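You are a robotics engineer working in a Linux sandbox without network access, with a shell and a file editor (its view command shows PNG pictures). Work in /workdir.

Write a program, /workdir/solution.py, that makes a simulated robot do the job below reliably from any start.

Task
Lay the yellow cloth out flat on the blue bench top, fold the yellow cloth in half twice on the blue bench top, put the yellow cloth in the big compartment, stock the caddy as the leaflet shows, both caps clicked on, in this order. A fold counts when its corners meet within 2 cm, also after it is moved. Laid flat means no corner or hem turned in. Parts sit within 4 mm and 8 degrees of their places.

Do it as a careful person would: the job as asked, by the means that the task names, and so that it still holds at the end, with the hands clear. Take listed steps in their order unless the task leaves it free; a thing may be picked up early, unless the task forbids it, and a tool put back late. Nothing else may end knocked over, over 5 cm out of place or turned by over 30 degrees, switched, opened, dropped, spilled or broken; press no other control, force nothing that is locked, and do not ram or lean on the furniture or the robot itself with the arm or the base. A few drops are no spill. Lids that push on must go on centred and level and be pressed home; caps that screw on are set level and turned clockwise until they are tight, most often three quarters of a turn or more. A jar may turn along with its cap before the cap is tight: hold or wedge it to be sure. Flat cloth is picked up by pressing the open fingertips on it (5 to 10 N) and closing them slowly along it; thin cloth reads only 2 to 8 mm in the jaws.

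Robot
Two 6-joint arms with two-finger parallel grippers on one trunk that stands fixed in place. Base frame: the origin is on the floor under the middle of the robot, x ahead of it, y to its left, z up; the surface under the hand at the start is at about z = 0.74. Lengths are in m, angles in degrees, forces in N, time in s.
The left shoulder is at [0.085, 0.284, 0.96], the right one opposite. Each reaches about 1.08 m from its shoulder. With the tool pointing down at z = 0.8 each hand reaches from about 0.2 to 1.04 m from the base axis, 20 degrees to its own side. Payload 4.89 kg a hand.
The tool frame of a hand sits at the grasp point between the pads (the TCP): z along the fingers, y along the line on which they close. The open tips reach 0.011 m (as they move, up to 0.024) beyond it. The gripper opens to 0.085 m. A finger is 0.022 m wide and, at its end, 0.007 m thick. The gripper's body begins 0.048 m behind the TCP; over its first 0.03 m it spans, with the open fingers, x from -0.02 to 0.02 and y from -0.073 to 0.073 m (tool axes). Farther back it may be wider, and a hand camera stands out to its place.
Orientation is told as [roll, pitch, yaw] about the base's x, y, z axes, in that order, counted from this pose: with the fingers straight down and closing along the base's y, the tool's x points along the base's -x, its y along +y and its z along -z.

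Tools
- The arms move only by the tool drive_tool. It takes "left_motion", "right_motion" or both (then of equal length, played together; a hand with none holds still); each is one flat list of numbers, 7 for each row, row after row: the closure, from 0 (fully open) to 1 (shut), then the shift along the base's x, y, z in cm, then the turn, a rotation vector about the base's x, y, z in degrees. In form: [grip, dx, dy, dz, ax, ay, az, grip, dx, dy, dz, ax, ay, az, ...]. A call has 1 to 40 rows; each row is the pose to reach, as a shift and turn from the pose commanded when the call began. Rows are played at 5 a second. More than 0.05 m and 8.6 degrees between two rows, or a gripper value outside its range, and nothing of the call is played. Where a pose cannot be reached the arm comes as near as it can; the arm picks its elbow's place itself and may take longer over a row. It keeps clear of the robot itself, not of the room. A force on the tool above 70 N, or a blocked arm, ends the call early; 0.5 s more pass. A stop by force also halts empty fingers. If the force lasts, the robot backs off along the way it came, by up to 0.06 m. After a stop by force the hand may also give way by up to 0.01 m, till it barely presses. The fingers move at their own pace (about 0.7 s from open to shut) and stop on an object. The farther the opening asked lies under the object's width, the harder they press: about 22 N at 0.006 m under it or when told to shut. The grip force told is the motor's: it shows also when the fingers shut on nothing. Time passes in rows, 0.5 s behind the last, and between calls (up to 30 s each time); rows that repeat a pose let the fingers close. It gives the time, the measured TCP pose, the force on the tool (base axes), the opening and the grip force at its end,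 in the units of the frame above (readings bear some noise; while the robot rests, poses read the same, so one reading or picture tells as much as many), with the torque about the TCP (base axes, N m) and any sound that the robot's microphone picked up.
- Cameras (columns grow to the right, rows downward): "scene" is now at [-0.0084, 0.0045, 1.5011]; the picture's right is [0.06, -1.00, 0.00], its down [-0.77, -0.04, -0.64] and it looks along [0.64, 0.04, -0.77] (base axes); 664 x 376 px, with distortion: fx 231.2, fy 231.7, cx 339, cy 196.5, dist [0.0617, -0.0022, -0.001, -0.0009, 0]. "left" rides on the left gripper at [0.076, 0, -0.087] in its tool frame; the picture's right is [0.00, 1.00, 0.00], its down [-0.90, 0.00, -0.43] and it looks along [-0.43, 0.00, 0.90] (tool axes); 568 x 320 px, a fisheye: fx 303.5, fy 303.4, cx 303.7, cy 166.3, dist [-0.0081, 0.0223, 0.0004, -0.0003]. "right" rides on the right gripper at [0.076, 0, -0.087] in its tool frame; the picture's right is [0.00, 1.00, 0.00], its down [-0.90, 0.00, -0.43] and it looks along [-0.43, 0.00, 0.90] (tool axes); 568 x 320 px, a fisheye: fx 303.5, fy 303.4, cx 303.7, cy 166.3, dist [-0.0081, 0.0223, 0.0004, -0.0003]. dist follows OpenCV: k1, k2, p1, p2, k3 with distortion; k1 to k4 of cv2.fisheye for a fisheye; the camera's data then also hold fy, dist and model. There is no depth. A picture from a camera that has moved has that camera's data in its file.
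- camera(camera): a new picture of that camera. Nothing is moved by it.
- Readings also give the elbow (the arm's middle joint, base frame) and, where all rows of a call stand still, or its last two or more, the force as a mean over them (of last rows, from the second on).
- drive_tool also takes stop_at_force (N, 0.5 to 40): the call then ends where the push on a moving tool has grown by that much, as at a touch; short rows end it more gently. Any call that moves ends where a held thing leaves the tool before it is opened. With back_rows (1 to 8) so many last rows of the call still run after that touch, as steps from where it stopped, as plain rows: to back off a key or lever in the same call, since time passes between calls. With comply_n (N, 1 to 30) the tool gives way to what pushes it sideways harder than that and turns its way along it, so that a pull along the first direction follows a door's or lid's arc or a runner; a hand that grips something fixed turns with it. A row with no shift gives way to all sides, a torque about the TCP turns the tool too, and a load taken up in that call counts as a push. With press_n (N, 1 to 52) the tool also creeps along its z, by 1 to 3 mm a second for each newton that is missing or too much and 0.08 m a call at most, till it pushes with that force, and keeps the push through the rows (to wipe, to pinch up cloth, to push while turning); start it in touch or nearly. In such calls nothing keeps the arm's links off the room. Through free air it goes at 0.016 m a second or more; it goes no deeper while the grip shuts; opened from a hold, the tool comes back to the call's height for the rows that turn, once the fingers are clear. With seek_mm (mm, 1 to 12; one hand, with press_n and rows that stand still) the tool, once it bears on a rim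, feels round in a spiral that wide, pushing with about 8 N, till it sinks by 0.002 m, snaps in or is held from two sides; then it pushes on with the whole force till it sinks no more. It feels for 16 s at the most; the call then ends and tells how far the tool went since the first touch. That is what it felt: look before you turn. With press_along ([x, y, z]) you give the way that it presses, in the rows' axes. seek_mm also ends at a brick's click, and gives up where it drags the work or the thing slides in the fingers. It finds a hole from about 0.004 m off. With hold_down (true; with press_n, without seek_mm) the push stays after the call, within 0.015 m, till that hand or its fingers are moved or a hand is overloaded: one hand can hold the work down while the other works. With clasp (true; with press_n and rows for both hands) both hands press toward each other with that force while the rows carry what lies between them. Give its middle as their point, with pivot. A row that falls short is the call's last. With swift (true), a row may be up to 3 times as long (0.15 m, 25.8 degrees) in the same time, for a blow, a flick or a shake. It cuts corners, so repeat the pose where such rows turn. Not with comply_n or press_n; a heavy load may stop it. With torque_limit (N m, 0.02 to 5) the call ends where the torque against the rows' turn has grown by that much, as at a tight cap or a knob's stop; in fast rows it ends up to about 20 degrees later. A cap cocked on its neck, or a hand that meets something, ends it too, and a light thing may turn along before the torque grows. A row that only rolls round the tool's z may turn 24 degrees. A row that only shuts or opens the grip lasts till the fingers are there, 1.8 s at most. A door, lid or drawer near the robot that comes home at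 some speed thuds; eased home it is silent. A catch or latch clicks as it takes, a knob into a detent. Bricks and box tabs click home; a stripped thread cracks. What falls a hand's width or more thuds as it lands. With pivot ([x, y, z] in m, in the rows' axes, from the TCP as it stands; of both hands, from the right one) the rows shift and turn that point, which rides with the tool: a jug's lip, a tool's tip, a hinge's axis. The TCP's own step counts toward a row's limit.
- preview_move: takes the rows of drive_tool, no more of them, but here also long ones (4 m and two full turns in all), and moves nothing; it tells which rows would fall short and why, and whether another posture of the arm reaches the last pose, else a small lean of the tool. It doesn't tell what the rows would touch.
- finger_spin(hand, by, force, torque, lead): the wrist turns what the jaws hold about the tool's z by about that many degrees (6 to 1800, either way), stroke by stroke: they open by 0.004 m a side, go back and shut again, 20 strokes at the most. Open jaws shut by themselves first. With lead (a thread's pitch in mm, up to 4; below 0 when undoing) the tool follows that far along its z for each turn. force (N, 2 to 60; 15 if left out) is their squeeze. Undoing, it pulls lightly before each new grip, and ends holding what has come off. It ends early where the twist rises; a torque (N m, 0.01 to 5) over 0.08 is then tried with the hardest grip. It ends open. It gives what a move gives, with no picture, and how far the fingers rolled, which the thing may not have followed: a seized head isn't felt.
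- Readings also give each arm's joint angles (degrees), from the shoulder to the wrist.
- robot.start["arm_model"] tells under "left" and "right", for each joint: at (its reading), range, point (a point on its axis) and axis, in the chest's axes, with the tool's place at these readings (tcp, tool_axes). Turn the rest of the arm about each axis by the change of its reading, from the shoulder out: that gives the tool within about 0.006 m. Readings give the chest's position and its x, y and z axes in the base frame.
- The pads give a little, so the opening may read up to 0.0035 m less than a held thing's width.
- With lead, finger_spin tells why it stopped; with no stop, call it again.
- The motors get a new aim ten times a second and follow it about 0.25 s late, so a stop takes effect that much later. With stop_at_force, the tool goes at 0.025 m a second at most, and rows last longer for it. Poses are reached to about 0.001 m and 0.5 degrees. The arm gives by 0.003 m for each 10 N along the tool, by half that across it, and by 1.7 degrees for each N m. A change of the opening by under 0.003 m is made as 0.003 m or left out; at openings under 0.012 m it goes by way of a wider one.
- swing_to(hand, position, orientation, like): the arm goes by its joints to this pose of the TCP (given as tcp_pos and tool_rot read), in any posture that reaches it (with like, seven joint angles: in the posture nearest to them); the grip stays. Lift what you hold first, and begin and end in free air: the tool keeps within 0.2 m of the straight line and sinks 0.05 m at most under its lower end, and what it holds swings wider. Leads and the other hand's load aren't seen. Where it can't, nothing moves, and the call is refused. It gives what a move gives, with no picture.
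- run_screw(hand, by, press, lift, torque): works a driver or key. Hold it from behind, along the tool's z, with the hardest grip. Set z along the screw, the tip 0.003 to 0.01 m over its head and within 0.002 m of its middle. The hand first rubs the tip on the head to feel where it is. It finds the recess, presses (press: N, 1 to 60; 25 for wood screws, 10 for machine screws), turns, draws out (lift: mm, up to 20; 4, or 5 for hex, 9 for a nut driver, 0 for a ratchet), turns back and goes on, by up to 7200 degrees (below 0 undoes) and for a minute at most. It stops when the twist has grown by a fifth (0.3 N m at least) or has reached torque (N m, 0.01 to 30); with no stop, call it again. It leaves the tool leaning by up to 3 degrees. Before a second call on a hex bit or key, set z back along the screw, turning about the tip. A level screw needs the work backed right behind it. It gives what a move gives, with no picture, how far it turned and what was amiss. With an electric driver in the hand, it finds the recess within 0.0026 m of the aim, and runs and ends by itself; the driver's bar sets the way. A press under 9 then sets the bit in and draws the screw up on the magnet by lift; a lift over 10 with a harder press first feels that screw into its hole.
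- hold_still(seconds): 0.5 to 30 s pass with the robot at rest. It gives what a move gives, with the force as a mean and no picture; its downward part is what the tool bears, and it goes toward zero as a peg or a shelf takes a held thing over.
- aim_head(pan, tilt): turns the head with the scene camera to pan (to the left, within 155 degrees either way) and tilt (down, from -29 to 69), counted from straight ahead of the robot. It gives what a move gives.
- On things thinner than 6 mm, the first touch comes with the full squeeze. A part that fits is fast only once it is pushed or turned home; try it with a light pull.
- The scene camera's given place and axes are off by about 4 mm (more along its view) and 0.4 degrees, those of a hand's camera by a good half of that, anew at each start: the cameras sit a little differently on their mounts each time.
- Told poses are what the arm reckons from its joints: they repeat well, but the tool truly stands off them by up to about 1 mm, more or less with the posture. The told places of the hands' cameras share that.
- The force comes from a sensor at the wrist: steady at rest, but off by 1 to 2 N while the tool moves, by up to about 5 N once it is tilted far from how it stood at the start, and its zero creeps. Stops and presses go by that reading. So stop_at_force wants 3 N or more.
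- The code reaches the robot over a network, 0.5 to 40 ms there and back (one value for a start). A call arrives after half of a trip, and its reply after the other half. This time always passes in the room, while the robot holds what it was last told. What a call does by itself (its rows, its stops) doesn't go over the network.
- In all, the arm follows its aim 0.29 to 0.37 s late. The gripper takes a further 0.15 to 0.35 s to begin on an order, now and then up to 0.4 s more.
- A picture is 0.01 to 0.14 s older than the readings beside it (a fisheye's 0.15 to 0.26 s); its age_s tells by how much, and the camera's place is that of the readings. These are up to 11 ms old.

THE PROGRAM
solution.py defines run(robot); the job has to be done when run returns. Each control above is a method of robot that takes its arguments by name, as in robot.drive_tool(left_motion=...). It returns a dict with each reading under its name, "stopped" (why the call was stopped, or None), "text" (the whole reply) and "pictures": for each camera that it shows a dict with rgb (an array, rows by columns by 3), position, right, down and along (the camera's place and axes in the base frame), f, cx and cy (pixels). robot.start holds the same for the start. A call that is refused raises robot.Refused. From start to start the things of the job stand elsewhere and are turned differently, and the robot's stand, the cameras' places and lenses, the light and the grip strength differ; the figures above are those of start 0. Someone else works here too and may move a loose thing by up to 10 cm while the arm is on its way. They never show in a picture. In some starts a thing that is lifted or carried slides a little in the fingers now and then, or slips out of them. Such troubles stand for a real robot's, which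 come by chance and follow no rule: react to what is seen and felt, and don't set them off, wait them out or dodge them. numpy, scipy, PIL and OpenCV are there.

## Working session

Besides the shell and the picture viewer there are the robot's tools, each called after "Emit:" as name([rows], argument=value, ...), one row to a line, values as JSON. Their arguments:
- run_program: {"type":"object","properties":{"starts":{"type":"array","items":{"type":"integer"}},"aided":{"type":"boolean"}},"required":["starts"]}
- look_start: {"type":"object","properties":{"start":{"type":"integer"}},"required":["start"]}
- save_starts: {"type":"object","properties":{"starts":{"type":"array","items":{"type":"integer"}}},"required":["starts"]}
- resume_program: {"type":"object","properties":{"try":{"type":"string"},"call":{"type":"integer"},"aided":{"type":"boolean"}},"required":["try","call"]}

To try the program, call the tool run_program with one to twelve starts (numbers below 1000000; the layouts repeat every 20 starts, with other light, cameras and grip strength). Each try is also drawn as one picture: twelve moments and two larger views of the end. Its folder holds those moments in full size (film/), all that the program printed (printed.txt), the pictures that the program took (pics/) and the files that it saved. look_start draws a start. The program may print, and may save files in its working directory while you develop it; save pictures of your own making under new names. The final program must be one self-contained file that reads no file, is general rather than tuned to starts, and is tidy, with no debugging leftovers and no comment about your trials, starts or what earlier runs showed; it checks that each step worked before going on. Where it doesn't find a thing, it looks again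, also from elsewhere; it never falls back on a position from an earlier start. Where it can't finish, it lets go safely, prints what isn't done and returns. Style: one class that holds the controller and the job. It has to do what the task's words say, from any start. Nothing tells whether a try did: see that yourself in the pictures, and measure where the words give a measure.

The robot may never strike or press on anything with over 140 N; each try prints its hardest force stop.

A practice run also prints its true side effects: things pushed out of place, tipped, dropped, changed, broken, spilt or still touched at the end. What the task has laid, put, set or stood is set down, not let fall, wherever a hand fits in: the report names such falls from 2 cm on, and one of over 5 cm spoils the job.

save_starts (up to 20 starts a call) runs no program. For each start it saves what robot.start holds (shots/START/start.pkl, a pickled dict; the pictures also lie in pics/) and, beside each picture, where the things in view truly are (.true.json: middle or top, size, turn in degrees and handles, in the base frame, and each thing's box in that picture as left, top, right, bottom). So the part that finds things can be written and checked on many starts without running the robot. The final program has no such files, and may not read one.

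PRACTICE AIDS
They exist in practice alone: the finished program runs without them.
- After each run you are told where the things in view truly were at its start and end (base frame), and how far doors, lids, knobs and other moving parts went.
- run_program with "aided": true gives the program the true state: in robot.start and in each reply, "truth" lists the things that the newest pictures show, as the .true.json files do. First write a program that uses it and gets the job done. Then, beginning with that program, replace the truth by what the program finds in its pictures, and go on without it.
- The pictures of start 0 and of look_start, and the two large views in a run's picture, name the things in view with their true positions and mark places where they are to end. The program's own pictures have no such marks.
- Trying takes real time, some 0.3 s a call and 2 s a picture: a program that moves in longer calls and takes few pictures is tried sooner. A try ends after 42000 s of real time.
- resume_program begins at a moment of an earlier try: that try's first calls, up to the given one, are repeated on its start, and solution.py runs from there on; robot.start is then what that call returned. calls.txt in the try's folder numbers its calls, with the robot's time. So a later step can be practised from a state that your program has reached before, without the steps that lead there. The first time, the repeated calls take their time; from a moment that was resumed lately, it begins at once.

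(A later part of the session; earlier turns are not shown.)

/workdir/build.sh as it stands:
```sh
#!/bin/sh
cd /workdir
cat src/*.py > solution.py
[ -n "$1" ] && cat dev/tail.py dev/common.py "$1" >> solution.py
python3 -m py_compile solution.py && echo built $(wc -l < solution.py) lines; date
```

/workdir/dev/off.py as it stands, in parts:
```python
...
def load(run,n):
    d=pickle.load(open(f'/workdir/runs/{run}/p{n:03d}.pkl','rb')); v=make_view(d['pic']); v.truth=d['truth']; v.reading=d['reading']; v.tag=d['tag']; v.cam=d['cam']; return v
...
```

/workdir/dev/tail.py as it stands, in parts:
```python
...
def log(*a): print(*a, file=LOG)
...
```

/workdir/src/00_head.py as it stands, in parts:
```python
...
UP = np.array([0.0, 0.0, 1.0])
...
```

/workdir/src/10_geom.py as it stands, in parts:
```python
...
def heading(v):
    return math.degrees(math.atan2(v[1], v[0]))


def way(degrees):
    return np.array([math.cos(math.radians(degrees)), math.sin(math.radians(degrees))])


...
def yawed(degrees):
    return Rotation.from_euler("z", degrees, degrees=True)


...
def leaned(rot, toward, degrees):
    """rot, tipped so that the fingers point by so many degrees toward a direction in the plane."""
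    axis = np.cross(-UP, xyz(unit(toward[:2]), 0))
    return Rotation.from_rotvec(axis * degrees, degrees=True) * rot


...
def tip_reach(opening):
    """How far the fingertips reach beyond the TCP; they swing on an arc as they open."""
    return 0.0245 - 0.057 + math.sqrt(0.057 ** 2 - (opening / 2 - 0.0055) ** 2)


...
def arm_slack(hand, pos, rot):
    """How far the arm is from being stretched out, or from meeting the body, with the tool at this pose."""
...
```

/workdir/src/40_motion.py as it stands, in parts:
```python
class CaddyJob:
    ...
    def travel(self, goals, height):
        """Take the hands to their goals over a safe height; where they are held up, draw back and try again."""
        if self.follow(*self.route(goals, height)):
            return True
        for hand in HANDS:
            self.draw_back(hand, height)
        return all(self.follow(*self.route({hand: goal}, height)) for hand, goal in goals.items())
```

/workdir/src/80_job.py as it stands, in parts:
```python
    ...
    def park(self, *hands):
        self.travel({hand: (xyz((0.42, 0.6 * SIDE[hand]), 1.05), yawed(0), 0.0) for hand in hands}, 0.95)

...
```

```bash
cd /workdir; cat dev/tail.py dev/common.py dev/x24.py dev/x25.py dev/e6.py dev/off.py dev/rs.sh
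```

```text
# ================= DEV ONLY =================
import os, time, sys, pickle, traceback
START = int(os.getcwd().split('start')[-1]) if 'start' in os.getcwd() else 0
LOG = open('log.txt', 'w', buffering=1) if 'runs' in os.getcwd() else sys.stdout
def log(*a): print(*a, file=LOG)
def f3(v, n=3): return '[' + ' '.join(f'{x:.{n}f}' for x in np.ravel(v)) + ']'
class Proxy:
    def __init__(s, r):
        s.r = r; s.start = r.start; s.Refused = r.Refused; s.n = 0; s.truth = {}; s.keep(r.start); s.t0 = time.time(); s.npic = 0; s.last = None; s.lc = ''; s.show = True
    def keep(s, rep):
        for t in rep.get('truth', []) or []: s.truth[t['name']] = t
    def cloth(s):
        t = s.truth.get('yellow cloth')
        if not t: return ''
        c = np.array(t['own_corners']); c[:, 2] -= 0.74
        return 'cloth ' + ''.join(f3(x * 1000, 0) for x in c) + f" open {t['lies_open']} top {1000*(t['top_z']-.74):.0f}"
    def __getattr__(s, name):
        def call(**kw):
            rep = getattr(s.r, name)(**kw); s.n += 1; s.keep(rep)
            who = sys._getframe(1); names = []
            while who:
                if who.f_code.co_name not in ('drive', 'follow', 'move', 'run', '<module>', 'look', '<listcomp>', '<genexpr>', 'exp', 'g', 'travel', 'carry') and 'solution' in who.f_code.co_filename: names.append(who.f_code.co_name)
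                who = who.f_back
            tag = '<'.join(names[:2])
            if name == 'camera':
                s.npic += 1
                pickle.dump(dict(pic=rep['pictures'][kw['camera']], cam=kw['camera'], truth=dict(s.truth), tag=tag, reading=getattr(s,'last',None)), open(f'p{s.n:03d}.pkl', 'wb'))
                log(f'#{s.n} camera {kw["camera"]} {tag}')
            elif 't' in rep:
                s.last = {k: v for k, v in rep.items() if k not in ('pictures', 'truth', 'text')}
                hs = [h for h in HANDS if h + '_motion' in kw or kw.get('hand') == h] or list(HANDS)
                extra = [f'{k}: {str(v)[:110]}' for k, v in rep.items() if k not in s.start and k not in ('truth', 'pictures') and 'joints allow' not in k and 'mean force' not in k]
                log(f'#{s.n} t{rep["t"]} {tag}', *[f'{h[0].upper()}{f3(rep[h+"_tcp_pos"],4)}{f3(rep[h+"_tool_rot"],0)} F{f3(rep[h+"_wrist_force"],1)} T{f3(rep[h+"_ft_torque"],2)} g{1000*rep[h+"_finger_gap"]:.1f}/{rep[h+"_grasp_force"]:.0f}' for h in hs],
                    ('STOP ' + rep['stopped'][:90]) if rep['stopped'] else '', *extra)
                c = s.cloth()
                if c != getattr(s, 'lc', '') and getattr(s,'show',True): log('      ', c)
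                s.lc = c
            return rep
        return call
def run(robot):
    p = Proxy(robot); job = CaddyJob(p)
    try: exp(job, p)
    except Exception: log(traceback.format_exc()); print(traceback.format_exc()[-90:])
    log('wall', round(time.time() - p.t0))
RUN = int(os.path.basename(os.getcwd())[:3]) if 'runs' in os.getcwd() else 0
def corners(p): return np.array(p.truth['yellow cloth']['own_corners'])
def pinch2(j, G, opening, press=7, slow=0, h=0.83):
    j.travel({k:(xyz(at,BENCH_Z+TIP+0.015),yawed(y),closure(opening)) for k,(at,y) in G.items()},h)
    j.follow({k:(xyz(at,BENCH_Z+TIP+0.003-0.011*(opening/0.085)**2.5),) for k,(at,y) in G.items()},step=0.005)
    seq=[opening,opening]+(list(np.arange(opening-slow,0.0135,-slow)) if slow else [])+[0,0]
    j.drive({k:[(closure(o),j.pos[k],j.rot[k]) for o in seq] for k in G},press_n=press)
TN={'tube cap':'swab tube cap'}
def st(p,n):
    t=p.truth.get(TN.get(n,n))
    return f"{n}: {f3(np.array(t['centre'])*1000,0)} z{t['foot_top_z']} tilt {t['tilt']}" if t else n+' ?'
def spy(name, fmt=lambda r: ''):
    f=globals()[name]
    def g(*a,**k):
        t0=time.process_time(); r=f(*a,**k); log('   ..',name,fmt(r),'%.1fs'%(time.process_time()-t0)); return r
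    globals()[name]=g
def spym(j,name,fmt=str):
    f=getattr(j,name)
    def g(*a,**k):
        r=f(*a,**k); log('  >',name,*[x for x in a if isinstance(x,str)],'->',fmt(r)); return r
    setattr(j,name,g)
def spread(p):
    if 'yellow cloth' not in p.truth: return ''
    C=corners(p); D=np.linalg.norm(C[:,None]-C[None],axis=-1); return f3(D[np.triu_indices(4,1)]*1000,0)+' z'+f3((C[:,2]-.74)*1000,0)+' open %.2f'%p.truth['yellow cloth']['lies_open']
def near(p,q):
    if 'yellow cloth' not in p.truth: return f3(q*1000,0)
    d=np.linalg.norm(corners(p)[:,:2]-q,axis=1); return 'c%d+%.0f'%(d.argmin(),d.min()*1000)
def watch(j,p):
    def sv(c):
        if c is None: return None
        q=c.quad
        return '%.2f '%c.spread+('' if q is None else f3(q.sides*1000,0)+' wavy %.1f blunt %.1f '%(q.wavy*1000,q.blunt*1000))+'| '+spread(p)
    spym(j,'survey_cloth',sv)
    spym(j,'choose_hold',lambda r:r and ' '.join(near(p,g[0])+'(%.0f)'%yaw_of(r[1][h]) for h,g in r[0].items())+(' whole' if r[3] else '')+(' far' if r[2][0]>0 else ' near'))
    spym(j,'pinch',lambda r:f'{r} {j.gap("left")*1000:.1f} {j.gap("right")*1000:.1f}')
    spym(j,'pull_taut',lambda r:'%.3f'%dist(j.tip_of('left'),j.tip_of('right')))
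    spym(j,'lay_down',lambda r:f'{r} {j.gap("left")*1000:.1f} {j.gap("right")*1000:.1f}')
    spym(j,'choose_zone',lambda r:f3(j.zone)+' edge %.3f'%j.bench_edge)
    for n in ('shake_out','fold_once','fold_again','stow','lower_in','in_place','click_on','put_back','find_parts','carry_over','calibrate','find_caddy'): spym(j,n)
    for n in ('pick_up','take_aim'): spym(j,n,lambda r:None if r is None else f3(r*1000,1))
    spy('fit_caddy',lambda r:f3(r[0],4)+f3(r[1]*1000,1)+'%.2f'%r[2]); spy('has_moved',str)
    f0=j.iron_hem
    def iron(fw):
        C=corners(p); o=[]
        for h in HANDS:
            t=j.tip_of(h)[:2]; c=C[np.linalg.norm(C[:,:2]-t,axis=1).argmin()]; o.append(f3([(c[:2]-t)@fw*1000,(c[1]-t[1])*SIDE[h]*1000,(c[2]-.74)*1000],0))
        log('  > released',*o,spread(p)); return f0(fw)
    j.iron_hem=iron
def restore(j,run):
    L=open(f'/workdir/runs/{run}/log.txt').read().split('\n'); import re
    fits=[[np.array(x.split(),float) for x in re.findall(r'\[([^\]]*)\]',l)] for l in L if '.. fit_caddy' in l]
    j.caddy=fits[1][0]; j.trim={'left':fits[1][1]/1000,'right':fits[2][1]/1000}
    j.zone=np.array([l for l in L if 'choose_zone' in l][0].split('[')[1].split(']')[0].split(),float); j.free[:]=True; j.bench_edge=float([l for l in L if 'choose_zone ->' in l][0].split()[-1])
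def cs(p): return ''.join(f3((c-[0,0,.74])*1000,0) for c in corners(p))
def p_edge(run): return pickle.load(open(f'/workdir/runs/{run}/p034.pkl','rb'))['truth']['blue bench top']['top'][0]-0.392
def tips(j): return ' tips '+''.join(f3(j.tip_of(h)*1000-[0,0,740],0) for h in HANDS)
def mx(p): return ' max %.0f'%(1000*np.linalg.norm(corners(p)[:,None]-corners(p),axis=-1).max())
def watch2(j,p):
    spym(j,'take_by_hem',lambda r:f'RES {r} {j.gap("left")*1e3:.1f} {j.gap("right")*1e3:.1f} '+cs(p)+tips(j))
    lg=j.let_go
    def let_go(*a):
        if p.truth['yellow cloth']['lies_open']<.4 and spread(p) and len(a)>2: log('RES held',cs(p),mx(p),tips(j))
        return lg(*a)
    j.let_go=let_go
def exp(j, p):
    global LAYS; LAYS=11; p.show=False; watch(j,p); watch2(j,p)
    wo=j.work_on; first=[1]
    def work(c,step,*a):
        if first: log('RES flat',spread(p)); first.clear()
        r=wo(c,step,*a); log('RES',r is not None,cs(p),mx(p))
        if r is None: raise SystemError('fold bad')
        return r
    j.work_on=work; sk=j.stock
    def stock(n):
        r=sk(n); log('RES',r,st(p,n)); return r
    j.stock=stock; de=j.draw_over_edge
    def draw(end,length):
        if length>.2: j.look('right'); j.look('left')
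        return de(end,length)
    j.draw_over_edge=draw; lf=j.lay_flat
    def lay():
        r=lf()
        if r is None: raise SystemError('not flat')
        return r
    j.lay_flat=lay
    j.run()
def fp(P,d,al,w,side=-1):
    rot=leaned(yawed(heading(d)-90),d,al)
    return P-side*rot.apply([0,w/2,0])+tip_reach(max(w,.011))*rot.apply(UP),rot
def scoop(j,p,c,r,al=55,w=.045,b=.025):
    K=corners_from(c,way(-90)); hem=K[:2].mean(0); far=K[2:].mean(0); d=unit(far-hem); H='right'
    at=lambda s,z:xyz(hem+s*d,BENCH_Z+z)
    log('RES hem',f3(hem),f3(far),'over %.1f'%(1000*(r-hem[1]))); b=min(b,r-hem[1]-.003)
    j.travel({H:(*fp(at(-.04,.06),d,al,w),closure(w))},.9)
    j.follow({H:fp(at(-.02,-.028),d,al,w)},{H:fp(at(b,-.028),d,al,w)},step=.012); j.look(H); log('RES under',cs(p))
    j.follow({H:fp(at(b,.002),d,al,w)},step=.006); j.look(H); log('RES raised',cs(p))
    j.follow(*({H:(*fp(at(b,.002),d,al,max(g,.006)),closure(g))} for g in (.035,.025,.015,.015,0,0)),step=.02); j.look(H)
    log('RES shut %.1f'%(1000*j.gap(H)),cs(p),tips(j))
    return hem,far,d,b
def exp(j, p):
    p.show=False; restore(j,'040_start%d'%START); watch(j,p); H='right'
    r=pickle.load(open('/workdir/runs/040_start%d/p002.pkl'%START,'rb'))['truth']['blue bench top']['top'][1]-.77
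    j.cloth_at=j.zone,CLOTH+.03; c=j.survey_cloth(); z=j.zone.copy(); j.zone[1]=r+CLOTH/2-.028
    j.fold_once(c); j.zone=z; c=j.survey_cloth(); log('RES halved',cs(p))
    hem,far,d,b=scoop(j,p,c,r); L=dist(hem,far)-2*b
    P=[(.06,.04,30),(.25,.085,10),(.5,.108,0),(.77,.075,-20),(.9,.04,-35),(1,.014,-45)]
    S=[{H:fp(xyz(hem+(b+s*L)*d,BENCH_Z+up),d,al,0)} for s,up,al in P]
    for a,e in ((0,3),(3,4),(4,5),(5,6)):
        j.follow(*S[a:e],step=.012); j.look(H); log('RES on',cs(p),mx(p),tips(j))
    j.move(H,grip=closure(.018)); log('RES open',cs(p),mx(p))
    j.follow({H:(j.pos[H]+xyz(.035*d,.012),)},{H:(j.pos[H]+xyz(.05*d,.06),)},step=.012); log('RES released',cs(p),mx(p))
    j.cloth_at=(hem+3*far)/4,.2; j.survey_cloth()
exec(open('/workdir/dev/off.py').read())
def near_edge(view, middle):
    grid = make_grid(middle, (0.04, 0.25), 0.001)
    top = from_above(view, grid)
    bench, floor = is_bench(top), ~is_bench(top) & (yellowness(top) < 0.12) & (top.min(-1) > 5)
    steps = ndimage.minimum_filter1d(floor, 7, axis=0, origin=3)[:-3] & ndimage.minimum_filter1d(bench, 7, axis=0, origin=-3)[3:]
    found = grid.xy[:-3][steps][:, 0] + 0.0015
    return (float(np.median(found)), len(found), steps.any(0).sum()) if steps.any(0).sum() > 40 else None
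import re
for d in sorted(glob.glob('/workdir/runs/040_*')+glob.glob('/workdir/runs/028_*')):
    run=os.path.basename(d); L=open(d+'/log.txt').read().split('\n')
    fits=[[np.array(x.split(),float) for x in re.findall(r'\[([^\]]*)\]',l)] for l in L if '.. fit_caddy' in l]
    z=[l for l in L if 'choose_zone ->' in l][0]; e0=float(z.split()[-1]); zy=float(z.split(']')[0].split()[-1]); out=[]
    for l in L:
        if 'camera right' in l and 'view_cloth' in l: last=int(l.split()[0][1:])
        if '> survey_cloth' in l and len(out)<8:
            v=trimmed(load(run,last),fits[2][1]/1000); e=v.truth['blue bench top']['top'][0]-.39; r=near_edge(v,(e0,zy))
            out.append('-' if r is None else '%.1f(%d)'%(1000*(r[0]-e),r[2]))
    print(run,*out)
import sys,glob,pickle,os,importlib.util,numpy as np,cv2
sys.path.insert(0,'/workdir/dev')
from mont import mont
src=''.join(open(f).read() for f in sorted(glob.glob('/workdir/src/*.py')))
exec(compile(src,'src','exec'))
def load(run,n):
    d=pickle.load(open(f'/workdir/runs/{run}/p{n:03d}.pkl','rb')); v=make_view(d['pic']); v.truth=d['truth']; v.reading=d['reading']; v.tag=d['tag']; v.cam=d['cam']; return v
def nums(run): return [int(os.path.basename(f)[1:-4]) for f in sorted(glob.glob(f'/workdir/runs/{run}/p[0-9]*.pkl'))]
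def bgr(a): return np.ascontiguousarray(np.clip(a,0,255).astype(np.uint8)[...,::-1])
def f3(v,n=3): return '['+' '.join(f'{x:.{n}f}' for x in np.ravel(v))+']'
TN={'tube cap':'swab tube cap'}
def true_pose(v,name):
    t=v.truth.get(TN.get(name,name))
    if t is None or t['tilt']>5: return None
    return xyz(t['centre'],t['foot_top_z'][0]),UP
RUNS18=sorted(os.path.basename(d) for d in glob.glob('/workdir/runs/018_*'))
SPOTS=np.array([(0.1,0.03),(0.1,0.0),(0.1,0.06),(0.1,-0.025),(0.06,-0.035),(0.14,-0.035),(0.06,0.028),(0.14,0.028)])
_W={}
def prep(run,n):
    if run not in _W:
        V=[load(run,k) for k in ((2,4,6,8) if run<'019' else [n for n in nums(run)[:14] if 'calibrate' in load(run,n).tag and load(run,n).cam=='left'])]
        f,trim,_=fit_caddy(V,spot_caddy(V[1],(0.62,0.15),0.3),list(HOLES),0.008,True)
        _W[run]=(f,trim,np.median([[np.median(read_picture(v.rgb[...,k],project(trimmed(v,trim),np.insert(placed(f,SPOTS),2,INSERT_TOP,1)))) for k in range(3)] for v in V],0))
    f,trim,white=_W[run]; v=trimmed(load(run,n),trim); r=v.reading
    v.pos,v.rot,v.gap=np.array(r['left_tcp_pos']),Rotation.from_euler('xyz',r['left_tool_rot'],degrees=True),r['left_finger_gap']
    v.valid=np.float32(~finger_shadow(v,v.pos,v.rot,v.gap))
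    return study(v,white)
#!/bin/sh
# summary of runs: rs.sh 020 [pattern]
for r in /workdir/runs/$1_*; do echo "== $(basename $r)"; grep -E "${2:-RES|  > |wall|Error|STOP}" $r/log.txt | grep -v -E "(carry_over|in_place|lower_in|click_on|calibrate [a-z]*|find_caddy|find_parts) .*True|pull_taut.*STOP" | sed 's/  > //; s/survey_cloth ->/S/; s/choose_hold ->/P/' | cut -c1-${3:-125}; done
```

```bash
cd /workdir; cat src/25_caddyvis* src/30_parts*; ls; ls tries 2>/dev/null | tail -5
```

```text
# ---------------------------------------------------------------- seeing the caddy

def insert_pattern(u, w):
    """The insert from above, light on dark, and where that pattern reaches."""
    outside = np.maximum(np.abs(u) - INSERT_HALF[0], np.abs(w) - INSERT_HALF[1])
    light = outside < 0
    for x, y, radius in HOLES.values():
        light &= np.hypot(u + INSERT_AT[0] - x, w - y) > radius
    return light, outside < 0.007


def best_match(image, grid, pattern, half, yaws):
    """The frame (x, y, yaw) at which a pattern fits a map best, and how well."""
    cells = round(half / grid.step)
    offsets = grid.step * (np.moveaxis(np.indices((2 * cells + 1,) * 2), 0, -1) - cells)
    image, best = np.pad(image, cells, "edge").astype(np.float32), (-1.0, None)
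    for yaw in yaws:
        values, mask = (a.astype(np.float32) for a in pattern(offsets @ way(yaw), offsets @ way(yaw + 90)))
        values = mask * (values - values[mask > 0].mean())
        total, squares = (cv2.matchTemplate(a, mask, cv2.TM_CCORR) for a in (image, image ** 2))
        spread = np.maximum(squares - total ** 2 / mask.sum(), 0) + 0.01 * mask.sum()
        fit = cv2.matchTemplate(image, values, cv2.TM_CCORR) / np.sqrt(spread * (values ** 2).sum())
        cell = np.unravel_index(np.argmax(fit), fit.shape)
        if fit[cell] > best[0]:
            best = float(fit[cell]), np.r_[grid.xy[cell], yaw]
    return best


def spot_caddy(view, centre, half):
    """The caddy's frame, roughly, if its insert shows within so far of a place."""
    grid = make_grid(centre, half, 0.003)
    light = np.log(from_above(view, grid, INSERT_TOP).min(-1) + 25)
    fit, frame = best_match(light, grid, insert_pattern, 0.12, range(-180, 180, 4))
    return np.r_[placed(frame, np.negative(INSERT_AT)), frame[2]] if fit > 0.55 else None


def insert_colour(view, frame):
    """The colour in which a picture shows the bare middle line of the insert."""
    uv = project(view, at_height(placed(frame, [(0.1, w) for w in np.arange(-0.03, 0.08, 0.005)]), INSERT_TOP))
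    return np.median(read_picture(view.rgb, uv), 0)


def tray_pattern(u, w):
    outside = np.maximum(np.abs(u) - TRAY_HALF[0], np.abs(w) - TRAY_HALF[1])
    return outside > 0, np.abs(outside) < 0.014


def spot_tray(views, centre):
    """The tray's frame, from where the bench's blue ends in several pictures."""
    frame = np.r_[centre, 0]
    for half, step, turns in ((0.42, 0.004, range(0, 180, 3)), (0.2, 0.001, np.arange(-2, 2.1, 0.5))):
        grid = make_grid(frame[:2], half, step)
        points = at_height(grid.xy, TRAY_RIM - 0.002)
        seen = [read_picture(view.valid, project(view, points)) for view in views]
        blue = sum(share * is_bench(from_above(view, grid, TRAY_RIM - 0.002)) for view, share in zip(views, seen))
        fit, frame = best_match((blue + 0.05) / (sum(seen) + 0.1), grid, tray_pattern, 0.2, frame[2] + np.array(turns))
    return frame if fit > 0.5 else None


def hole_rims(frame, names):
    """Points round the named holes, and the same a millimetre farther out."""
    ring = np.array([way(angle) for angle in range(0, 360, 10)])
    holes = np.array([HOLES[name] for name in names])[:, None]
    return [at_height(placed(frame, holes[..., :2] + (holes[..., 2:] + more) * ring).reshape(-1, 2), INSERT_TOP)
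            for more in (0.0, 0.001)]


def find_rims(view, frame, names, reach):
    """Where the holes' rims show within reach of their due places: which points, their pixels and normals."""
    rim, outer = (project(view, points) for points in hole_rims(frame, names))
    normals = unit(outer - rim)
    steps = np.linspace(-1, 1, 41) * (reach * np.median(np.linalg.norm(outer - rim, axis=1)) / 0.001 + 2)
    grey = cv2.GaussianBlur(view.rgb.mean(-1), (0, 0), 0.7)
    lines = rim[:, None] + steps[:, None] * normals[:, None]
    inner, beyond = (read_picture(grey, lines + side * 0.7 * normals[:, None], np.nan) for side in (-1, 1))
    rise = np.nan_to_num(beyond - inner)
    peak = np.clip(rise.argmax(1), 1, len(steps) - 2)
    before, top, after = (rise[np.arange(len(rise)), peak + k] for k in (-1, 0, 1))
    shift = steps[peak] + (steps[1] - steps[0]) * (before - after) / np.minimum(2 * (before - 2 * top + after), -1e-6)
    found = (top > 0.12 * beyond[:, -1]) & (top >= np.maximum(before, after)) & (read_picture(view.valid, rim) > 0.5)
    return found, (rim + shift[:, None] * normals)[found], normals[found]


def fit_caddy(views, frame, names, reach, calibrate=False):
    """The caddy's frame from the rims of its empty holes, the camera's trim and the share of the rims that fit."""
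    start = np.r_[frame, np.zeros(6), 0.35]
    spread = np.r_[0.02, 0.02, 6.0, np.r_[[0.002] * 3, [0.004] * 3] * (1.0 if calibrate else 1e-3), 0.15]

    def misses(scaled):
        values = start + scaled * spread
        rims = hole_rims(values[:3], names)[0]
        return np.concatenate([((project(trimmed(view, values[3:9]), rims[found]) - uv) * normals).sum(1)
                               - values[9]
                               for view, (found, uv, normals) in zip(views, seen)] + [scaled])

    scaled = np.zeros(10)
    for reach in (reach, reach / 2, 0.001, 0.001):
        values = start + scaled * spread
        seen = [find_rims(trimmed(view, values[3:9]), values[:3], names, reach) for view in views]
        scaled = optimize.least_squares(misses, scaled, loss="soft_l1", f_scale=0.5).x
    values = start + scaled * spread
    return values[:3], values[3:9], (np.abs(misses(scaled)[:-10]) < 1).sum() / (36 * len(names) * len(views))


# ---------------------------------------------------------------- seeing round parts

def radius_at(part, heights):
    return np.interp(heights, part.heights, part.radii, left=0, right=0)


def middle_of(part, pose):
    return pose[0] + part.height / 2 * pose[1]


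def mantle(part, pose, heights, count):
    """Rings of points round a part, with their outward directions. A pose is (foot, axis)."""
    foot, axis = pose
    first = unit(np.cross(axis, [0.6, 0.8, 0.0] if abs(axis[2]) > 0.7 else UP))
    angles = np.linspace(0, 2 * np.pi, count, endpoint=False)[:, None]
    out = np.broadcast_to(np.cos(angles) * first + np.sin(angles) * np.cross(axis, first), (len(heights), count, 3))
    return foot + heights[:, None, None] * axis + radius_at(part, heights)[:, None, None] * out, out


def slope_at(part, heights):
    return (radius_at(part, heights + 1e-5) - radius_at(part, heights - 1e-5)) / 2e-5


def hidden(part, pose, points, eye):
    """Which points lie behind the part as seen from the eye."""
    distance = np.linalg.norm(eye - points, axis=-1, keepdims=True)
    nearest = np.maximum(((middle_of(part, pose) - points) * (eye - points)).sum(-1, keepdims=True)
                         / distance - 0.06, 0)
    probes = points + (nearest + np.arange(0.001, 0.125, 0.002)[:, None, None]) * (eye - points) / distance - pose[0]
    along = probes @ pose[1]
    aside = np.sqrt(np.maximum((probes ** 2).sum(-1) - along ** 2, 0))
    return (aside < radius_at(part, along) - 0.0004).any(0)


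def part_edges(part, pose, eye):
    """The lines that a part draws in a picture: points on them and their directions."""
    foot, axis = pose
    rings, out = mantle(part, pose, part.heights, round(2600 * part.radii.max()))
    slopes = np.r_[1e6, np.diff(part.radii) / np.diff(part.heights), -1e6][:, None, None]
    below, above = (((out - s * axis) * (eye - rings)).sum(-1) > 0 for s in (slopes[:-1], slopes[1:]))
    drawn = (below != above) | np.isin(part.heights, part.rims)[:, None]
    points, directions = [rings[drawn]], [np.cross(axis, out)[drawn]]
    heights = np.arange(0.00125, part.height, 0.0025)
    radii, slopes, centres = radius_at(part, heights), slope_at(part, heights), foot + heights[:, None] * axis
    rise = (eye - centres) @ axis
    toward = eye - centres - rise[:, None] * axis
    cosines = (radii + slopes * rise) / np.linalg.norm(toward, axis=1)
    sines, grazed = np.sqrt(np.maximum(1 - cosines ** 2, 0)), np.abs(cosines) < 1
    for side in (1, -1):
        out = cosines[:, None] * unit(toward) + side * sines[:, None] * np.cross(axis, unit(toward))
        points.append((centres + radii[:, None] * out)[grazed])
        directions.append((axis + slopes[:, None] * out)[grazed])
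    points, directions = np.vstack(points), unit(np.vstack(directions))
    seen = ~hidden(part, pose, points, eye)
    return points[seen], directions[seen]


def part_faces(part, pose, eye):
    """Points of a part that face the eye: where they are, their colours' names and the areas that they show."""
    foot, axis = pose
    heights = np.arange(0.002, part.height, 0.004)
    rings, out = mantle(part, pose, heights, 12)
    areas = 0.004 * np.pi / 6 * radius_at(part, heights)[:, None, None] * (out - slope_at(part, heights)[:, None, None] * axis)
    points, areas, heights = rings.reshape(-1, 3), areas.reshape(-1, 3), np.repeat(heights, 12)
    for end, outward in ((part.height, axis), (0.0, -axis)):
        middle, rim = foot + end * axis, mantle(part, pose, np.array([end]), 8)[0][0]
        points = np.vstack([points, middle + 0.4 * (rim - middle), middle + 0.75 * (rim - middle)])
        areas = np.vstack([areas, np.tile(outward * np.pi * radius_at(part, end) ** 2 / 16, (16, 1))])
        heights = np.r_[heights, np.full(16, end)]
    shown = (areas * unit(eye - points)).sum(1)
    seen = (shown > 0.25 * np.linalg.norm(areas, axis=1)) & ~hidden(part, pose, points, eye)
    bands = np.searchsorted([top for top, _ in part.bands], 1000 * heights[seen] - 0.01)
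    return points[seen], np.array([colour for _, colour in part.bands])[bands], shown[seen]


def study(view, white):
    """Add to a view its colour gradients and a map for each colour; white is how its camera shows the insert."""
    rgb = cv2.GaussianBlur(view.rgb * np.float32(180 / white), (0, 0), 0.8)
    level = np.log(rgb + 12)
    tones = np.dstack([level[..., 0] - level[..., 1], level[..., 2] - level[..., 1], level.max(-1)])
    view.colours = {}
    for name, (mean, spread) in COLOURS.items():
        likeness = np.exp(-0.5 * (((tones - np.float32(mean)) / np.float32(spread)) ** 2).sum(-1))
        view.colours[name] = likeness - cv2.blur(likeness, (121, 121))
    layers = np.dstack([np.sqrt(rgb) / 4, 1.5 * tones[..., :2]])
    gy, gx = np.gradient(layers, axis=(0, 1))
    view.edges = np.dstack([(a * b).sum(-1) for a, b in ((gx, gx), (gx, gy), (gy, gy))] + [view.valid])
    return view


def likeness(views, part, pose, shifts, floor=0.0):
    """How well the pictures show what a part has above a floor, for some shifts of its pose: from 0 to about 1."""
    total, weight = np.zeros(len(shifts)), np.zeros(len(shifts))
    for view in views:
        points, directions = part_edges(part, pose, view.origin)
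        points, directions = points[points[:, 2] > floor], directions[points[:, 2] > floor]
        y, x = unit(project(view, points + 0.001 * directions) - project(view, points)).T
        xx, xy, yy, valid = np.moveaxis(read_picture(view.edges, project(view, points + shifts[:, None])), -1, 0)
        contrast = np.sqrt(np.maximum(x * x * xx - 2 * x * y * xy + y * y * yy, 0))
        edges = contrast / (contrast + 0.1) * (2 * contrast ** 2 / (xx + yy + 1e-5) - 1)
        points, colours, areas = part_faces(part, pose, view.origin)
        uv = project(view, points + shifts[:, None])
        faces = np.zeros(uv.shape[:-1])
        for colour in set(colours):
            faces[:, colours == colour] = read_picture(view.colours[colour], uv[:, colours == colour])
        shown = read_picture(view.valid, uv) * (points[:, 2] > floor) * areas / areas.sum()
        share = valid.mean(1)
        total += 0.7 * (edges * valid).mean(1) + 0.5 * share * (faces * shown).sum(1) / (shown.sum(1) + 0.1)
        weight += share
    return total / np.maximum(weight, min(0.6 * len(views), 1.5))


def settle(views, part, pose, reach, directions=((1, 0, 0), (0, 1, 0)), floor=0.0):
    """Shift a pose within a reach to where the pictures show the part best; gives the pose and its likeness."""
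    foot, axis = pose
    while True:
        count = max(3, math.ceil(reach / 0.0016))
        steps = np.linspace(-reach, reach, 2 * count + 1)
        shifts = np.array(list(itertools.product(steps, repeat=len(directions)))) @ np.array(directions, float)
        scores = likeness(views, part, (foot, axis), shifts, floor)
        foot, reach = foot + shifts[np.argmax(scores)], 1.2 * reach / count
        if reach < 0.0002:
            return (foot, axis), float(scores.max())


def colour_peaks(views, colour, grid, z, radius, count):
    """The places on a level plane at which the pictures agree best on a spot of a colour."""
    points = at_height(grid.xy, z)
    total, seen = np.zeros(grid.shape), np.zeros(grid.shape)
    for view in views:
        uv = project(view, points)
        valid = read_picture(view.valid, uv)
        total, seen = total + valid * read_picture(view.colours[colour], uv), seen + valid
    size = 0.7 * radius / grid.step
    xx, xy, yy = (-size ** 2 * ndimage.gaussian_filter(total / (seen + 0.5), size, order) for order in ((2, 0), (1, 1), (0, 2)))
    spot = (xx + yy) / 2 - 0.8 * np.hypot((xx - yy) / 2, xy)
    peaks = (spot == ndimage.maximum_filter(spot, round(0.025 / grid.step))) & (spot > 0.02)
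    return grid.xy[peaks][np.argsort(-spot[peaks])[:count]]


def lying_pose(part, mark, yaw, floor):
    """The pose of a part that lies with its top toward a direction and its most telling spot over a place."""
    rise = math.atan(max(0.0, ((part.radii - part.radii[0]) / np.maximum(part.heights, 0.02)).max()))
    axis = xyz(way(yaw) * math.cos(rise), math.sin(rise))
    return xyz(mark - part.mark * axis[:2], floor + part.radii[0] * math.cos(rise)), axis


def settle_lying(views, part, mark, floor):
    """The best pose of a part that lies near a place, and its likeness."""
    yaw = 0.0
    for turns, along, aside in ((range(0, 360, 15), np.arange(-part.mark, part.height - part.mark + 0.004, 0.004), np.arange(-0.006, 0.007, 0.003)),
                                (np.arange(-12, 13, 2), np.arange(-0.004, 0.005, 0.002), np.arange(-0.006, 0.007, 0.001))):
        fits = []
        for turn in turns:
            shifts = placed(np.r_[0, 0, yaw + turn], list(itertools.product(-along, aside)))
            scores = likeness(views, part, lying_pose(part, mark, yaw + turn, floor), at_height(shifts, 0))
            fits.append((scores.max(), yaw + turn, *(mark + shifts[np.argmax(scores)])))
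        _, yaw, *mark = max(fits)
    return settle(views, part, lying_pose(part, mark, yaw, floor), 0.002)
__pycache__
build.sh
dev
pics
runs
shots
solution.py
src
start0
tmp
```

```bash
cd /workdir; dev/rs.sh 041 'RES' 170; dev/rs.sh 040 'RES|fold_once|choose_zone' 175 | grep -E "==|RES (True|False) \[|held|take_by" | head -50
```

```text
== 041_start89
RES halved [467 -624 4][467 -332 3][466 -329 1][465 -621 -12]
RES hem [0.538 -0.627] [0.538 -0.333] over 27.5
RES under [467 -624 4][467 -332 3][466 -329 1][465 -621 -12]
RES raised [468 -623 4][467 -332 3][466 -329 1][470 -622 -9]
RES shut 2.5 [469 -622 4][467 -332 3][466 -329 1][472 -622 -9]  tips [450 -31 286][538 -602 5]
RES on [469 -463 122][467 -332 3][466 -329 1][543 -509 82]  max 212  tips [450 -31 286][538 -480 108]
RES on [476 -381 73][467 -332 3][466 -329 1][546 -433 50]  max 140  tips [450 -31 286][538 -414 75]
RES on [473 -352 31][467 -332 3][466 -329 1][544 -403 17]  max 109  tips [450 -31 286][538 -382 40]
RES on [468 -337 16][466 -330 3][465 -328 1][547 -385 5]  max 100  tips [450 -31 286][538 -357 14]
RES open [467 -336 15][466 -329 3][465 -327 1][546 -386 5]  max 100
RES released [470 -334 20][466 -326 3][465 -324 1][547 -378 5]  max 98
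== 040_start80
RES True [460 -312 2][461 -308 1][461 -10 1][463 -16 4]  max 302
take_by_hem -> RES True 4.3 2.9 [458 -307 2][459 -303 1][462 -41 22][477 -42 39] tips [588 -43 27][474 -43 24]
RES held [444 -212 10][430 -197 9][508 -158 12][470 -217 29]  max 87  tips [470 -105 14][470 -219 14]
RES False [443 -215 5][429 -197 7][511 -158 11][455 -223 16]  max 91
== 040_start81
RES True [403 -161 4][399 -166 4][401 -462 4][404 -455 11]  max 301
take_by_hem -> RES True 1.9 8.0 [405 -188 38][413 -165 9][399 -458 4][402 -451 11] tips [525 -191 27][415 -191 25]
RES False [398 -369 4][504 -264 3][361 -121 4][409 -402 3]  max 285
== 040_start82
RES True [516 -62 7][515 -67 3][513 -360 1][513 -356 3]  max 298
take_by_hem -> RES True 2.9 2.1 [515 -89 30][526 -62 7][510 -353 1][510 -349 3] tips [640 -91 28][529 -90 26]
RES held [522 -280 17][612 -187 19][485 -238 3][504 -287 2]  max 148  tips [522 -155 14][522 -265 14]
RES False [506 -277 17][616 -188 14][485 -238 3][504 -287 1]  max 150
== 040_start83
RES True [400 -365 9][399 -70 6][401 -66 5][400 -363 1]  max 299
take_by_hem -> RES True 7.0 7.0 [396 -361 8][399 -93 27][399 -93 25][397 -359 1] tips [528 -96 26][417 -95 25]
RES held [407 -285 1][429 -289 15][430 -287 12][407 -282 6]  max 26  tips [430 -158 14][430 -270 14]
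RES True [407 -284 1][410 -287 12][409 -286 11][407 -282 3]  max 12
RES True [619 214 9][619 212 19][621 212 18][618 214 10]  max 10
== 040_start84
RES True [407 -456 13][414 -161 4][419 -156 6][409 -452 10]  max 300
take_by_hem -> RES True 6.4 2.8 [406 -449 13][420 -186 49][419 -185 31][408 -445 10] tips [540 -189 26][429 -185 25]
RES held [400 -369 1][430 -373 40][429 -376 21][398 -366 2]  max 50  tips [430 -254 14][430 -366 14]
RES True [399 -369 1][403 -374 16][399 -372 14][397 -366 2]  max 17
RES True [678 78 9][683 79 22][683 75 22][676 74 10]  max 15
== 040_start85
== 040_start86
RES True [404 -364 1][407 -67 1][406 -69 10][405 -361 5]  max 297
take_by_hem -> RES True 6.4 9.9 [402 -359 1][414 -68 1][408 -93 47][404 -355 5] tips [533 -94 27][421 -92 25]
RES held [400 -255 4][514 -145 15][429 -279 35][402 -261 4]  max 162  tips [430 -158 14][430 -270 14]
RES False [400 -255 3][515 -144 14][416 -282 18][402 -261 3]  max 170
== 040_start87
RES True [464 -460 6][461 -455 7][465 -163 16][464 -168 11]  max 297
take_by_hem -> RES True 6.4 2.0 [463 -457 6][460 -452 7][468 -189 49][469 -189 28] tips [587 -188 26][475 -189 24]
RES held [438 -363 2][455 -377 1][470 -373 40][470 -374 19]  max 51  tips [470 -254 14][470 -366 14]
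RES True [439 -363 2][455 -377 1][446 -375 15][456 -378 4]  max 23
RES True [711 98 10][719 113 9][725 118 22][724 118 16]  max 27
== 040_start88
RES True [457 -460 7][456 -457 2][456 -163 3][457 -166 10]  max 297
take_by_hem -> RES True 5.5 4.7 [455 -456 8][455 -453 4][458 -193 24][471 -196 51] tips [583 -194 24][471 -194 25]
RES held [454 -396 1][451 -388 7][464 -386 15][465 -367 40]  max 50  tips [466 -258 14][466 -370 14]
RES True [455 -395 5][451 -389 3][448 -382 5][441 -374 26]  max 33
RES False [455 -395 5][451 -389 3][448 -382 5][441 -374 26]  max 33
== 040_start89
RES True [468 -465 4][467 -174 3][464 -173 1][470 -470 1]  max 297
take_by_hem -> RES True 5.9 3.7 [465 -461 4][468 -206 29][469 -205 24][467 -466 1] tips [593 -205 26][485 -206 26]
RES held [459 -396 1][472 -393 17][471 -391 11][454 -393 9]  max 21  tips [474 -268 14][474 -376 14]
RES True [459 -396 1][450 -391 5][447 -390 3][452 -393 3]  max 14
RES False [459 -396 1][450 -391 5][447 -390 3][452 -393 3]  max 14
```

```bash
cd /workdir; cat > dev/e7.py <<'E'
import json,glob,numpy as np
for s in range(20):
    T={}
    for f in glob.glob(f'/workdir/shots/{s}/pics/*.true.json'):
        d=json.load(open(f)); d=d if isinstance(d,list) else d.get('things',d.get('truth'))
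        for t in d: T[t['name']]=t
    b=T['blue bench top']; 
    if s==0: print(list(T)); print(b); print({k:v for k,v in T[[n for n in T if 'tray' in n][0]].items()})
    tr=T[[n for n in T if 'tray' in n][0]]; ca=T[[n for n in T if n.endswith('caddy')][0]]
    c=lambda t:np.round(t.get('centre',t.get('top'))[:2],3)
    print(s,'e %.3f r %.3f'%(b['top'][0]-.39,b['top'][1]-.77),'byaw',b.get('yaw',b.get('turn')),'tray',c(tr),tr.get('yaw'),'caddy',c(ca),ca.get('yaw'))
E
python3 dev/e7.py | cut -c1-400
```

```text
['yellow cloth', 'blue bench top', 'big compartment', 'cleaning caddy', 'spray bottle', 'dust puffer', 'gel pot', 'key brush', 'swab tube', 'spray cap', 'swab tube cap', 'caddy leaflet', 'stock tray']
{'name': 'blue bench top', 'top': [0.78, 0.32, 0.74], 'size': [1.54, 0.78], 'yaw': -90.0}
{'name': 'stock tray', 'centre': [0.468, 0.25, 0.746], 'size': [0.36, 0.09, 0.012], 'yaw': -90.0, 'tilt': 0, 'foot_top_z': [0.74, 0.752], 'box': [32, -119, 339, 6]}
0 e 0.390 r -0.450 byaw -90.0 tray [0.468 0.25 ] -90.0 caddy [0.645 0.232] -91.0
1 e 0.290 r -0.600 byaw -90.0 tray [0.384 0.103] -90.0 caddy [0.555 0.106] -93.0
2 e 0.440 r -0.500 byaw -90.0 tray [0.518 0.2  ] -90.0 caddy [0.703 0.2  ] -90.0Traceback (most recent call last):
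  File "/workdir/dev/e7.py", line 9, in <module>
    tr=T[[n for n in T if 'tray' in n][0]]; ca=T[[n for n in T if n.endswith('caddy')][0]]
         ~~~~~~~~~~~~~~~~~~~~~~~~~~~~~^^^
IndexError: list index out of range
```

```bash
cd /workdir; sed -i 's/    tr=T\[.*$/    tr=T.get("stock tray",{"centre":[0,0]}); ca=T.get("cleaning caddy",{"centre":[0,0]})/; s/    if s==0.*//; s/c=lambda t:.*/c=lambda t:np.round(t["centre"][:2],3)/' dev/e7.py; python3 dev/e7.py | cut -c1-200
```

```text
0 e 0.390 r -0.450 byaw -90.0 tray [0.468 0.25 ] -90.0 caddy [0.645 0.232] -91.0
1 e 0.290 r -0.600 byaw -90.0 tray [0.384 0.103] -90.0 caddy [0.555 0.106] -93.0
2 e 0.440 r -0.500 byaw -90.0 tray [0.518 0.2  ] -90.0 caddy [0.703 0.2  ] -90.0
3 e 0.290 r -0.500 byaw -90.0 tray [0 0] None caddy [0.544 0.219] -92.0
4 e 0.340 r -0.600 byaw -90.0 tray [0.418 0.1  ] -90.0 caddy [0.609 0.09 ] -95.0
5 e 0.440 r -0.450 byaw -90.0 tray [0.533 0.255] -90.0 caddy [0.708 0.254] -94.0
6 e 0.340 r -0.500 byaw -90.0 tray [0.418 0.2  ] -90.0 caddy [0.613 0.183] -99.0
7 e 0.390 r -0.600 byaw -90.0 tray [0.468 0.1  ] -90.0 caddy [0.644 0.105] -86.0
8 e 0.390 r -0.600 byaw -90.0 tray [0.468 0.1  ] -90.0 caddy [0.656 0.116] -92.0
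9 e 0.390 r -0.600 byaw -90.0 tray [0.468 0.1  ] -90.0 caddy [0.661 0.112] -86.0
10 e 0.290 r -0.500 byaw -90.0 tray [0.368 0.2  ] -90.0 caddy [0.55  0.198] -85.0
11 e 0.340 r -0.550 byaw -90.0 tray [0.418 0.15 ] -90.0 caddy [0.599 0.152] -94.0
12 e 0.340 r -0.600 byaw -90.0 tray [0.404 0.105] -94.0 caddy [0.585 0.112] -90.0
13 e 0.390 r -0.450 byaw -90.0 tray [0.472 0.264] -89.0 caddy [0.646 0.258] -93.0
14 e 0.390 r -0.600 byaw -90.0 tray [0.468 0.1  ] -90.0 caddy [0.64  0.085] -91.0
15 e 0.440 r -0.550 byaw -90.0 tray [0.518 0.15 ] -90.0 caddy [0.707 0.141] -81.0
16 e 0.340 r -0.400 byaw -90.0 tray [0.432 0.31 ] -93.0 caddy [0.611 0.313] -88.0
17 e 0.290 r -0.500 byaw -90.0 tray [0.368 0.2  ] -90.0 caddy [0.57  0.222] 88.0
18 e 0.390 r -0.500 byaw -90.0 tray [0.468 0.201] -89.0 caddy [0.65  0.216] -90.0
19 e 0.340 r -0.450 byaw -90.0 tray [0.418 0.25 ] -90.0 caddy [0.61  0.244] -93.0
```

```bash
cd /workdir; cat > dev/x26.py <<'E'
def fp(P,d,al,w,side=-1):
    rot=leaned(yawed(heading(d)-90),d,al)
    return P-side*rot.apply([0,w/2,0])+tip_reach(max(w,.011))*rot.apply(UP),rot
def pv(j,p,rows):
    m={h+'_motion':[float(n) for pos,rot in R for n in (0,*(100*(pos-j.pos[h])),*(rot*j.rot[h].inv()).as_rotvec(degrees=True))] for h,R in rows.items()}
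    return p.r.preview_move(**m)
def exp(j,p):
    j.park('left'); j.travel({'right':(np.array([.45,-.5,.95]),yawed(0),0)},.95)
    first=True
    for e in (.29,.34):
      for phi,al in ((90,50),(90,42),(100,50)):
        out=[]
        for y in np.arange(-.50,-.33,.02):
            P=fp(np.array([e-.023,y+.025,.74]),way(phi),al,.05)
            t0=time.time(); r=pv(j,p,{'right':[(P[0]+[0,-.05,.08],P[1]),P]})
            if first or (y>-.35 and e<.3 and phi==90 and al==50): log({k:v for k,v in r.items() if k!='truth'},time.time()-t0); first=False
            out.append('%.2f:%.0f:%s'%(y,1000*arm_slack('right',*P),'x' if 'short' in r['text'].replace('No row','') and 'all' not in r['text'][:40] else 'ok'))
            log('   T',e,phi,al,round(y,2),round(1000*arm_slack('right',*P)),r['text'][:160].replace('\n',' '))
    for x in (.27,.30,.33):
      for z in (.78,.87):
        for y in (-.42,-.32,-.22):
            P=np.array([x,y,z]),yawed(0); r=pv(j,p,{'right':[P]}); log('   U',x,y,z,round(1000*arm_slack('right',*P)),r['text'][:160].replace('\n',' '))
E
./build.sh dev/x26.py
```

```text
built 1815 lines
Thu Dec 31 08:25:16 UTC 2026
```

Emit:
run_program(starts=[0], aided=true)

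```text
start 0: the program ran to its end; ended at 7 s after 74 calls; force stops 0; side effects: none; picture: runs/042_start0/film.png
truly, at the start (base frame, m): yellow cloth middle [0.639, -0.17, 0.762], its own corners [[0.54, -0.207, 0.741], [0.647, -0.199, 0.741], [0.723, -0.066, 0.741], [0.604, -0.197, 0.79]], 19% lying open; blue bench top top [0.78, 0.32, 0.74], turned -90.0 degrees; big compartment top [0.646, 0.291, 0.748], turned -91.0 degrees; cleaning caddy middle [0.645, 0.232, 0.756], turned -91.0 degrees; spray bottle middle [0.468, 0.353, 0.794], turned -90.0 degrees; dust puffer middle [0.468, 0.292, 0.8], turned -90.0 degrees; gel pot middle [0.468, 0.104, 0.766], turned -90.0 degrees; key brush middle [0.41, 0.153, 0.781], turned -115.0 degrees; swab tube middle [0.481, 0.238, 0.783], turned 47.0 degrees; spray cap middle [0.447, 0.406, 0.756], turned -69.0 degrees; swab tube cap middle [0.468, 0.157, 0.752], turned -90.0 degrees; caddy leaflet middle [0.9, 0.328, 0.873], turned -95.0 degrees; stock tray middle [0.468, 0.25, 0.746], turned -90.0 degrees
truly, at the end (base frame, m): yellow cloth middle [0.639, -0.17, 0.762], its own corners [[0.54, -0.207, 0.741], [0.647, -0.199, 0.741], [0.723, -0.066, 0.741], [0.604, -0.197, 0.79]], 19% lying open; blue bench top top [0.78, 0.32, 0.74], turned -90.0 degrees; big compartment top [0.646, 0.291, 0.748], turned -91.0 degrees; cleaning caddy middle [0.645, 0.232, 0.756], turned -91.0 degrees; spray bottle middle [0.468, 0.353, 0.794], turned -90.0 degrees; dust puffer middle [0.468, 0.292, 0.8], turned -90.0 degrees; gel pot middle [0.468, 0.104, 0.766], turned -90.0 degrees; key brush middle [0.41, 0.153, 0.781], turned -115.0 degrees; swab tube middle [0.481, 0.238, 0.783], turned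 47.0 degrees; spray cap middle [0.447, 0.406, 0.756], turned -69.0 degrees; swab tube cap middle [0.468, 0.157, 0.752], turned -90.0 degrees
```

```bash
cd /workdir; grep -v "^   [TU]" runs/042_start0/log.txt | cut -c1-900 | tail -4; grep "^   [TU]" runs/042_start0/log.txt | sed 's/preview[a-z_]*//' | awk '{k=$1" "$2" "$3" "$4; print}' | cut -c1-110 | awk 'NR%2==1' | head -40
```

```text
#2 t6.7  R[0.4502 -0.5001 0.9504][0 0 0] F[0.1 0.1 -0.8] T[-0.01 0.02 0.00] g85.3/0 
{'stopped': None, 'text': 'every row is in reach', 'every row is in reach': '', 'pictures': {}} 0.8282899856567383
{'stopped': None, 'text': "right hand would fall short: row 1, 2 (row 1: the arm would meet the robot's body; short by 0.034 m and 7.0 degrees; another posture of the arm reaches the last pose)", 'right hand would fall short': "row 1, 2 (row 1: the arm would meet the robot's body; short by 0.034 m and 7.0 degrees; another posture of the arm reaches the last pose)", 'pictures': {}} 0.20738935470581055
wall 24
   T 0.29 90 50 -0.5 26 every row is in reach
   T 0.29 90 50 -0.46 -3 every row is in reach
   T 0.29 90 50 -0.42 -30 right hand would fall short: row 1 (row 1: the arm would meet the robot's body; shor
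   T 0.29 90 50 -0.38 -52 right hand would fall short: row 1, 2 (row 1: the arm would meet the robot's body; s
   T 0.29 90 50 -0.34 -70 right hand would fall short: row 1, 2 (row 1: the arm would meet the robot's body; s
   T 0.29 90 42 -0.48 -9 every row is in reach
   T 0.29 90 42 -0.44 -35 every row is in reach
   T 0.29 90 42 -0.4 -56 right hand would fall short: row 1, 2 (row 1: the arm would meet the robot's body; sh
   T 0.29 90 42 -0.36 -72 right hand would fall short: row 1, 2 (row 1: the arm would meet the robot's body; s
   T 0.29 100 50 -0.5 46 every row is in reach
   T 0.29 100 50 -0.46 19 every row is in reach
   T 0.29 100 50 -0.42 -5 every row is in reach
   T 0.29 100 50 -0.38 -25 right hand would fall short: row 1 (row 1: the arm would meet the robot's body; sho
   T 0.29 100 50 -0.34 -40 right hand would fall short: row 1, 2 (row 1: the arm would meet the robot's body; 
   T 0.34 90 50 -0.48 47 every row is in reach
   T 0.34 90 50 -0.44 22 every row is in reach
   T 0.34 90 50 -0.4 1 every row is in reach
   T 0.34 90 50 -0.36 -16 every row is in reach
   T 0.34 90 42 -0.5 42 every row is in reach
   T 0.34 90 42 -0.46 18 every row is in reach
   T 0.34 90 42 -0.42 -3 every row is in reach
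   T 0.34 90 42 -0.38 -19 every row is in reach
   T 0.34 90 42 -0.34 -29 right hand would fall short: row 2 (row 2: the arm would meet the robot's body; shor
   T 0.34 100 50 -0.48 70 every row is in reach
   T 0.34 100 50 -0.44 48 every row is in reach
   T 0.34 100 50 -0.4 29 every row is in reach
   T 0.34 100 50 -0.36 14 every row is in reach
   U 0.27 -0.42 0.78 -80 right hand would fall short: row 1 (row 1: the arm would meet the robot's body; short
   U 0.27 -0.22 0.78 0 every row is in reach
   U 0.27 -0.32 0.87 -38 every row is in reach
   U 0.3 -0.42 0.78 -50 right hand would fall short: row 1 (row 1: the arm would meet the robot's body; short 
   U 0.3 -0.22 0.78 22 every row is in reach
   U 0.3 -0.32 0.87 -10 every row is in reach
   U 0.33 -0.42 0.78 -20 every row is in reach
   U 0.33 -0.22 0.78 46 every row is in reach
   U 0.33 -0.32 0.87 18 every row is in reach
```

```bash
cd /workdir; grep "^   [TU]" runs/042_start0/log.txt | awk '{ok=($0 ~ /every row/)?"ok":(($0 ~ /row 1 \(/ && $1=="T")?"r1":"x"); if($1=="T") printf "%s/%s/%s y%s:%s:%s\n",$2,$3,$4,$5,$6,ok; else printf "U %s %s %s:%s:%s\n",$2,$3,$4,$5,ok}' | awk '{k=$1; if($1=="U")k="U"$2; a[k]=a[k]" "($1=="U"?$3","$4:$2)} END{for(k in a)print k,a[k]}' | sort
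```

```text
0.29/100/50  y-0.5:46:ok y-0.48:32:ok y-0.46:19:ok y-0.44:6:ok y-0.42:-5:ok y-0.4:-16:ok y-0.38:-25:r1 y-0.36:-33:r1 y-0.34:-40:x
0.29/90/42  y-0.5:5:ok y-0.48:-9:ok y-0.46:-22:ok y-0.44:-35:ok y-0.42:-46:x y-0.4:-56:x y-0.38:-65:x y-0.36:-72:x y-0.34:-78:x
0.29/90/50  y-0.5:26:ok y-0.48:11:ok y-0.46:-3:ok y-0.44:-17:ok y-0.42:-30:r1 y-0.4:-41:x y-0.38:-52:x y-0.36:-62:x y-0.34:-70:x
0.34/100/50  y-0.5:83:ok y-0.48:70:ok y-0.46:59:ok y-0.44:48:ok y-0.42:38:ok y-0.4:29:ok y-0.38:21:ok y-0.36:14:ok y-0.34:8:ok
0.34/90/42  y-0.5:42:ok y-0.48:29:ok y-0.46:18:ok y-0.44:7:ok y-0.42:-3:ok y-0.4:-11:ok y-0.38:-19:ok y-0.36:-25:ok y-0.34:-29:x
0.34/90/50  y-0.5:60:ok y-0.48:47:ok y-0.46:34:ok y-0.44:22:ok y-0.42:11:ok y-0.4:1:ok y-0.38:-8:ok y-0.36:-16:ok y-0.34:-22:ok
U0.27  -0.42,0.78:-80:x -0.32,0.78:-57:x -0.22,0.78:0:ok -0.42,0.87:-60:ok -0.32,0.87:-38:ok -0.22,0.87:20:ok
U0.3  -0.42,0.78:-50:x -0.32,0.78:-30:x -0.22,0.78:22:ok -0.42,0.87:-30:ok -0.32,0.87:-10:ok -0.22,0.87:42:ok
U0.33  -0.42,0.78:-20:ok -0.32,0.78:-2:ok -0.22,0.78:46:ok -0.42,0.87:0:ok -0.32,0.87:18:ok -0.22,0.87:66:ok
```

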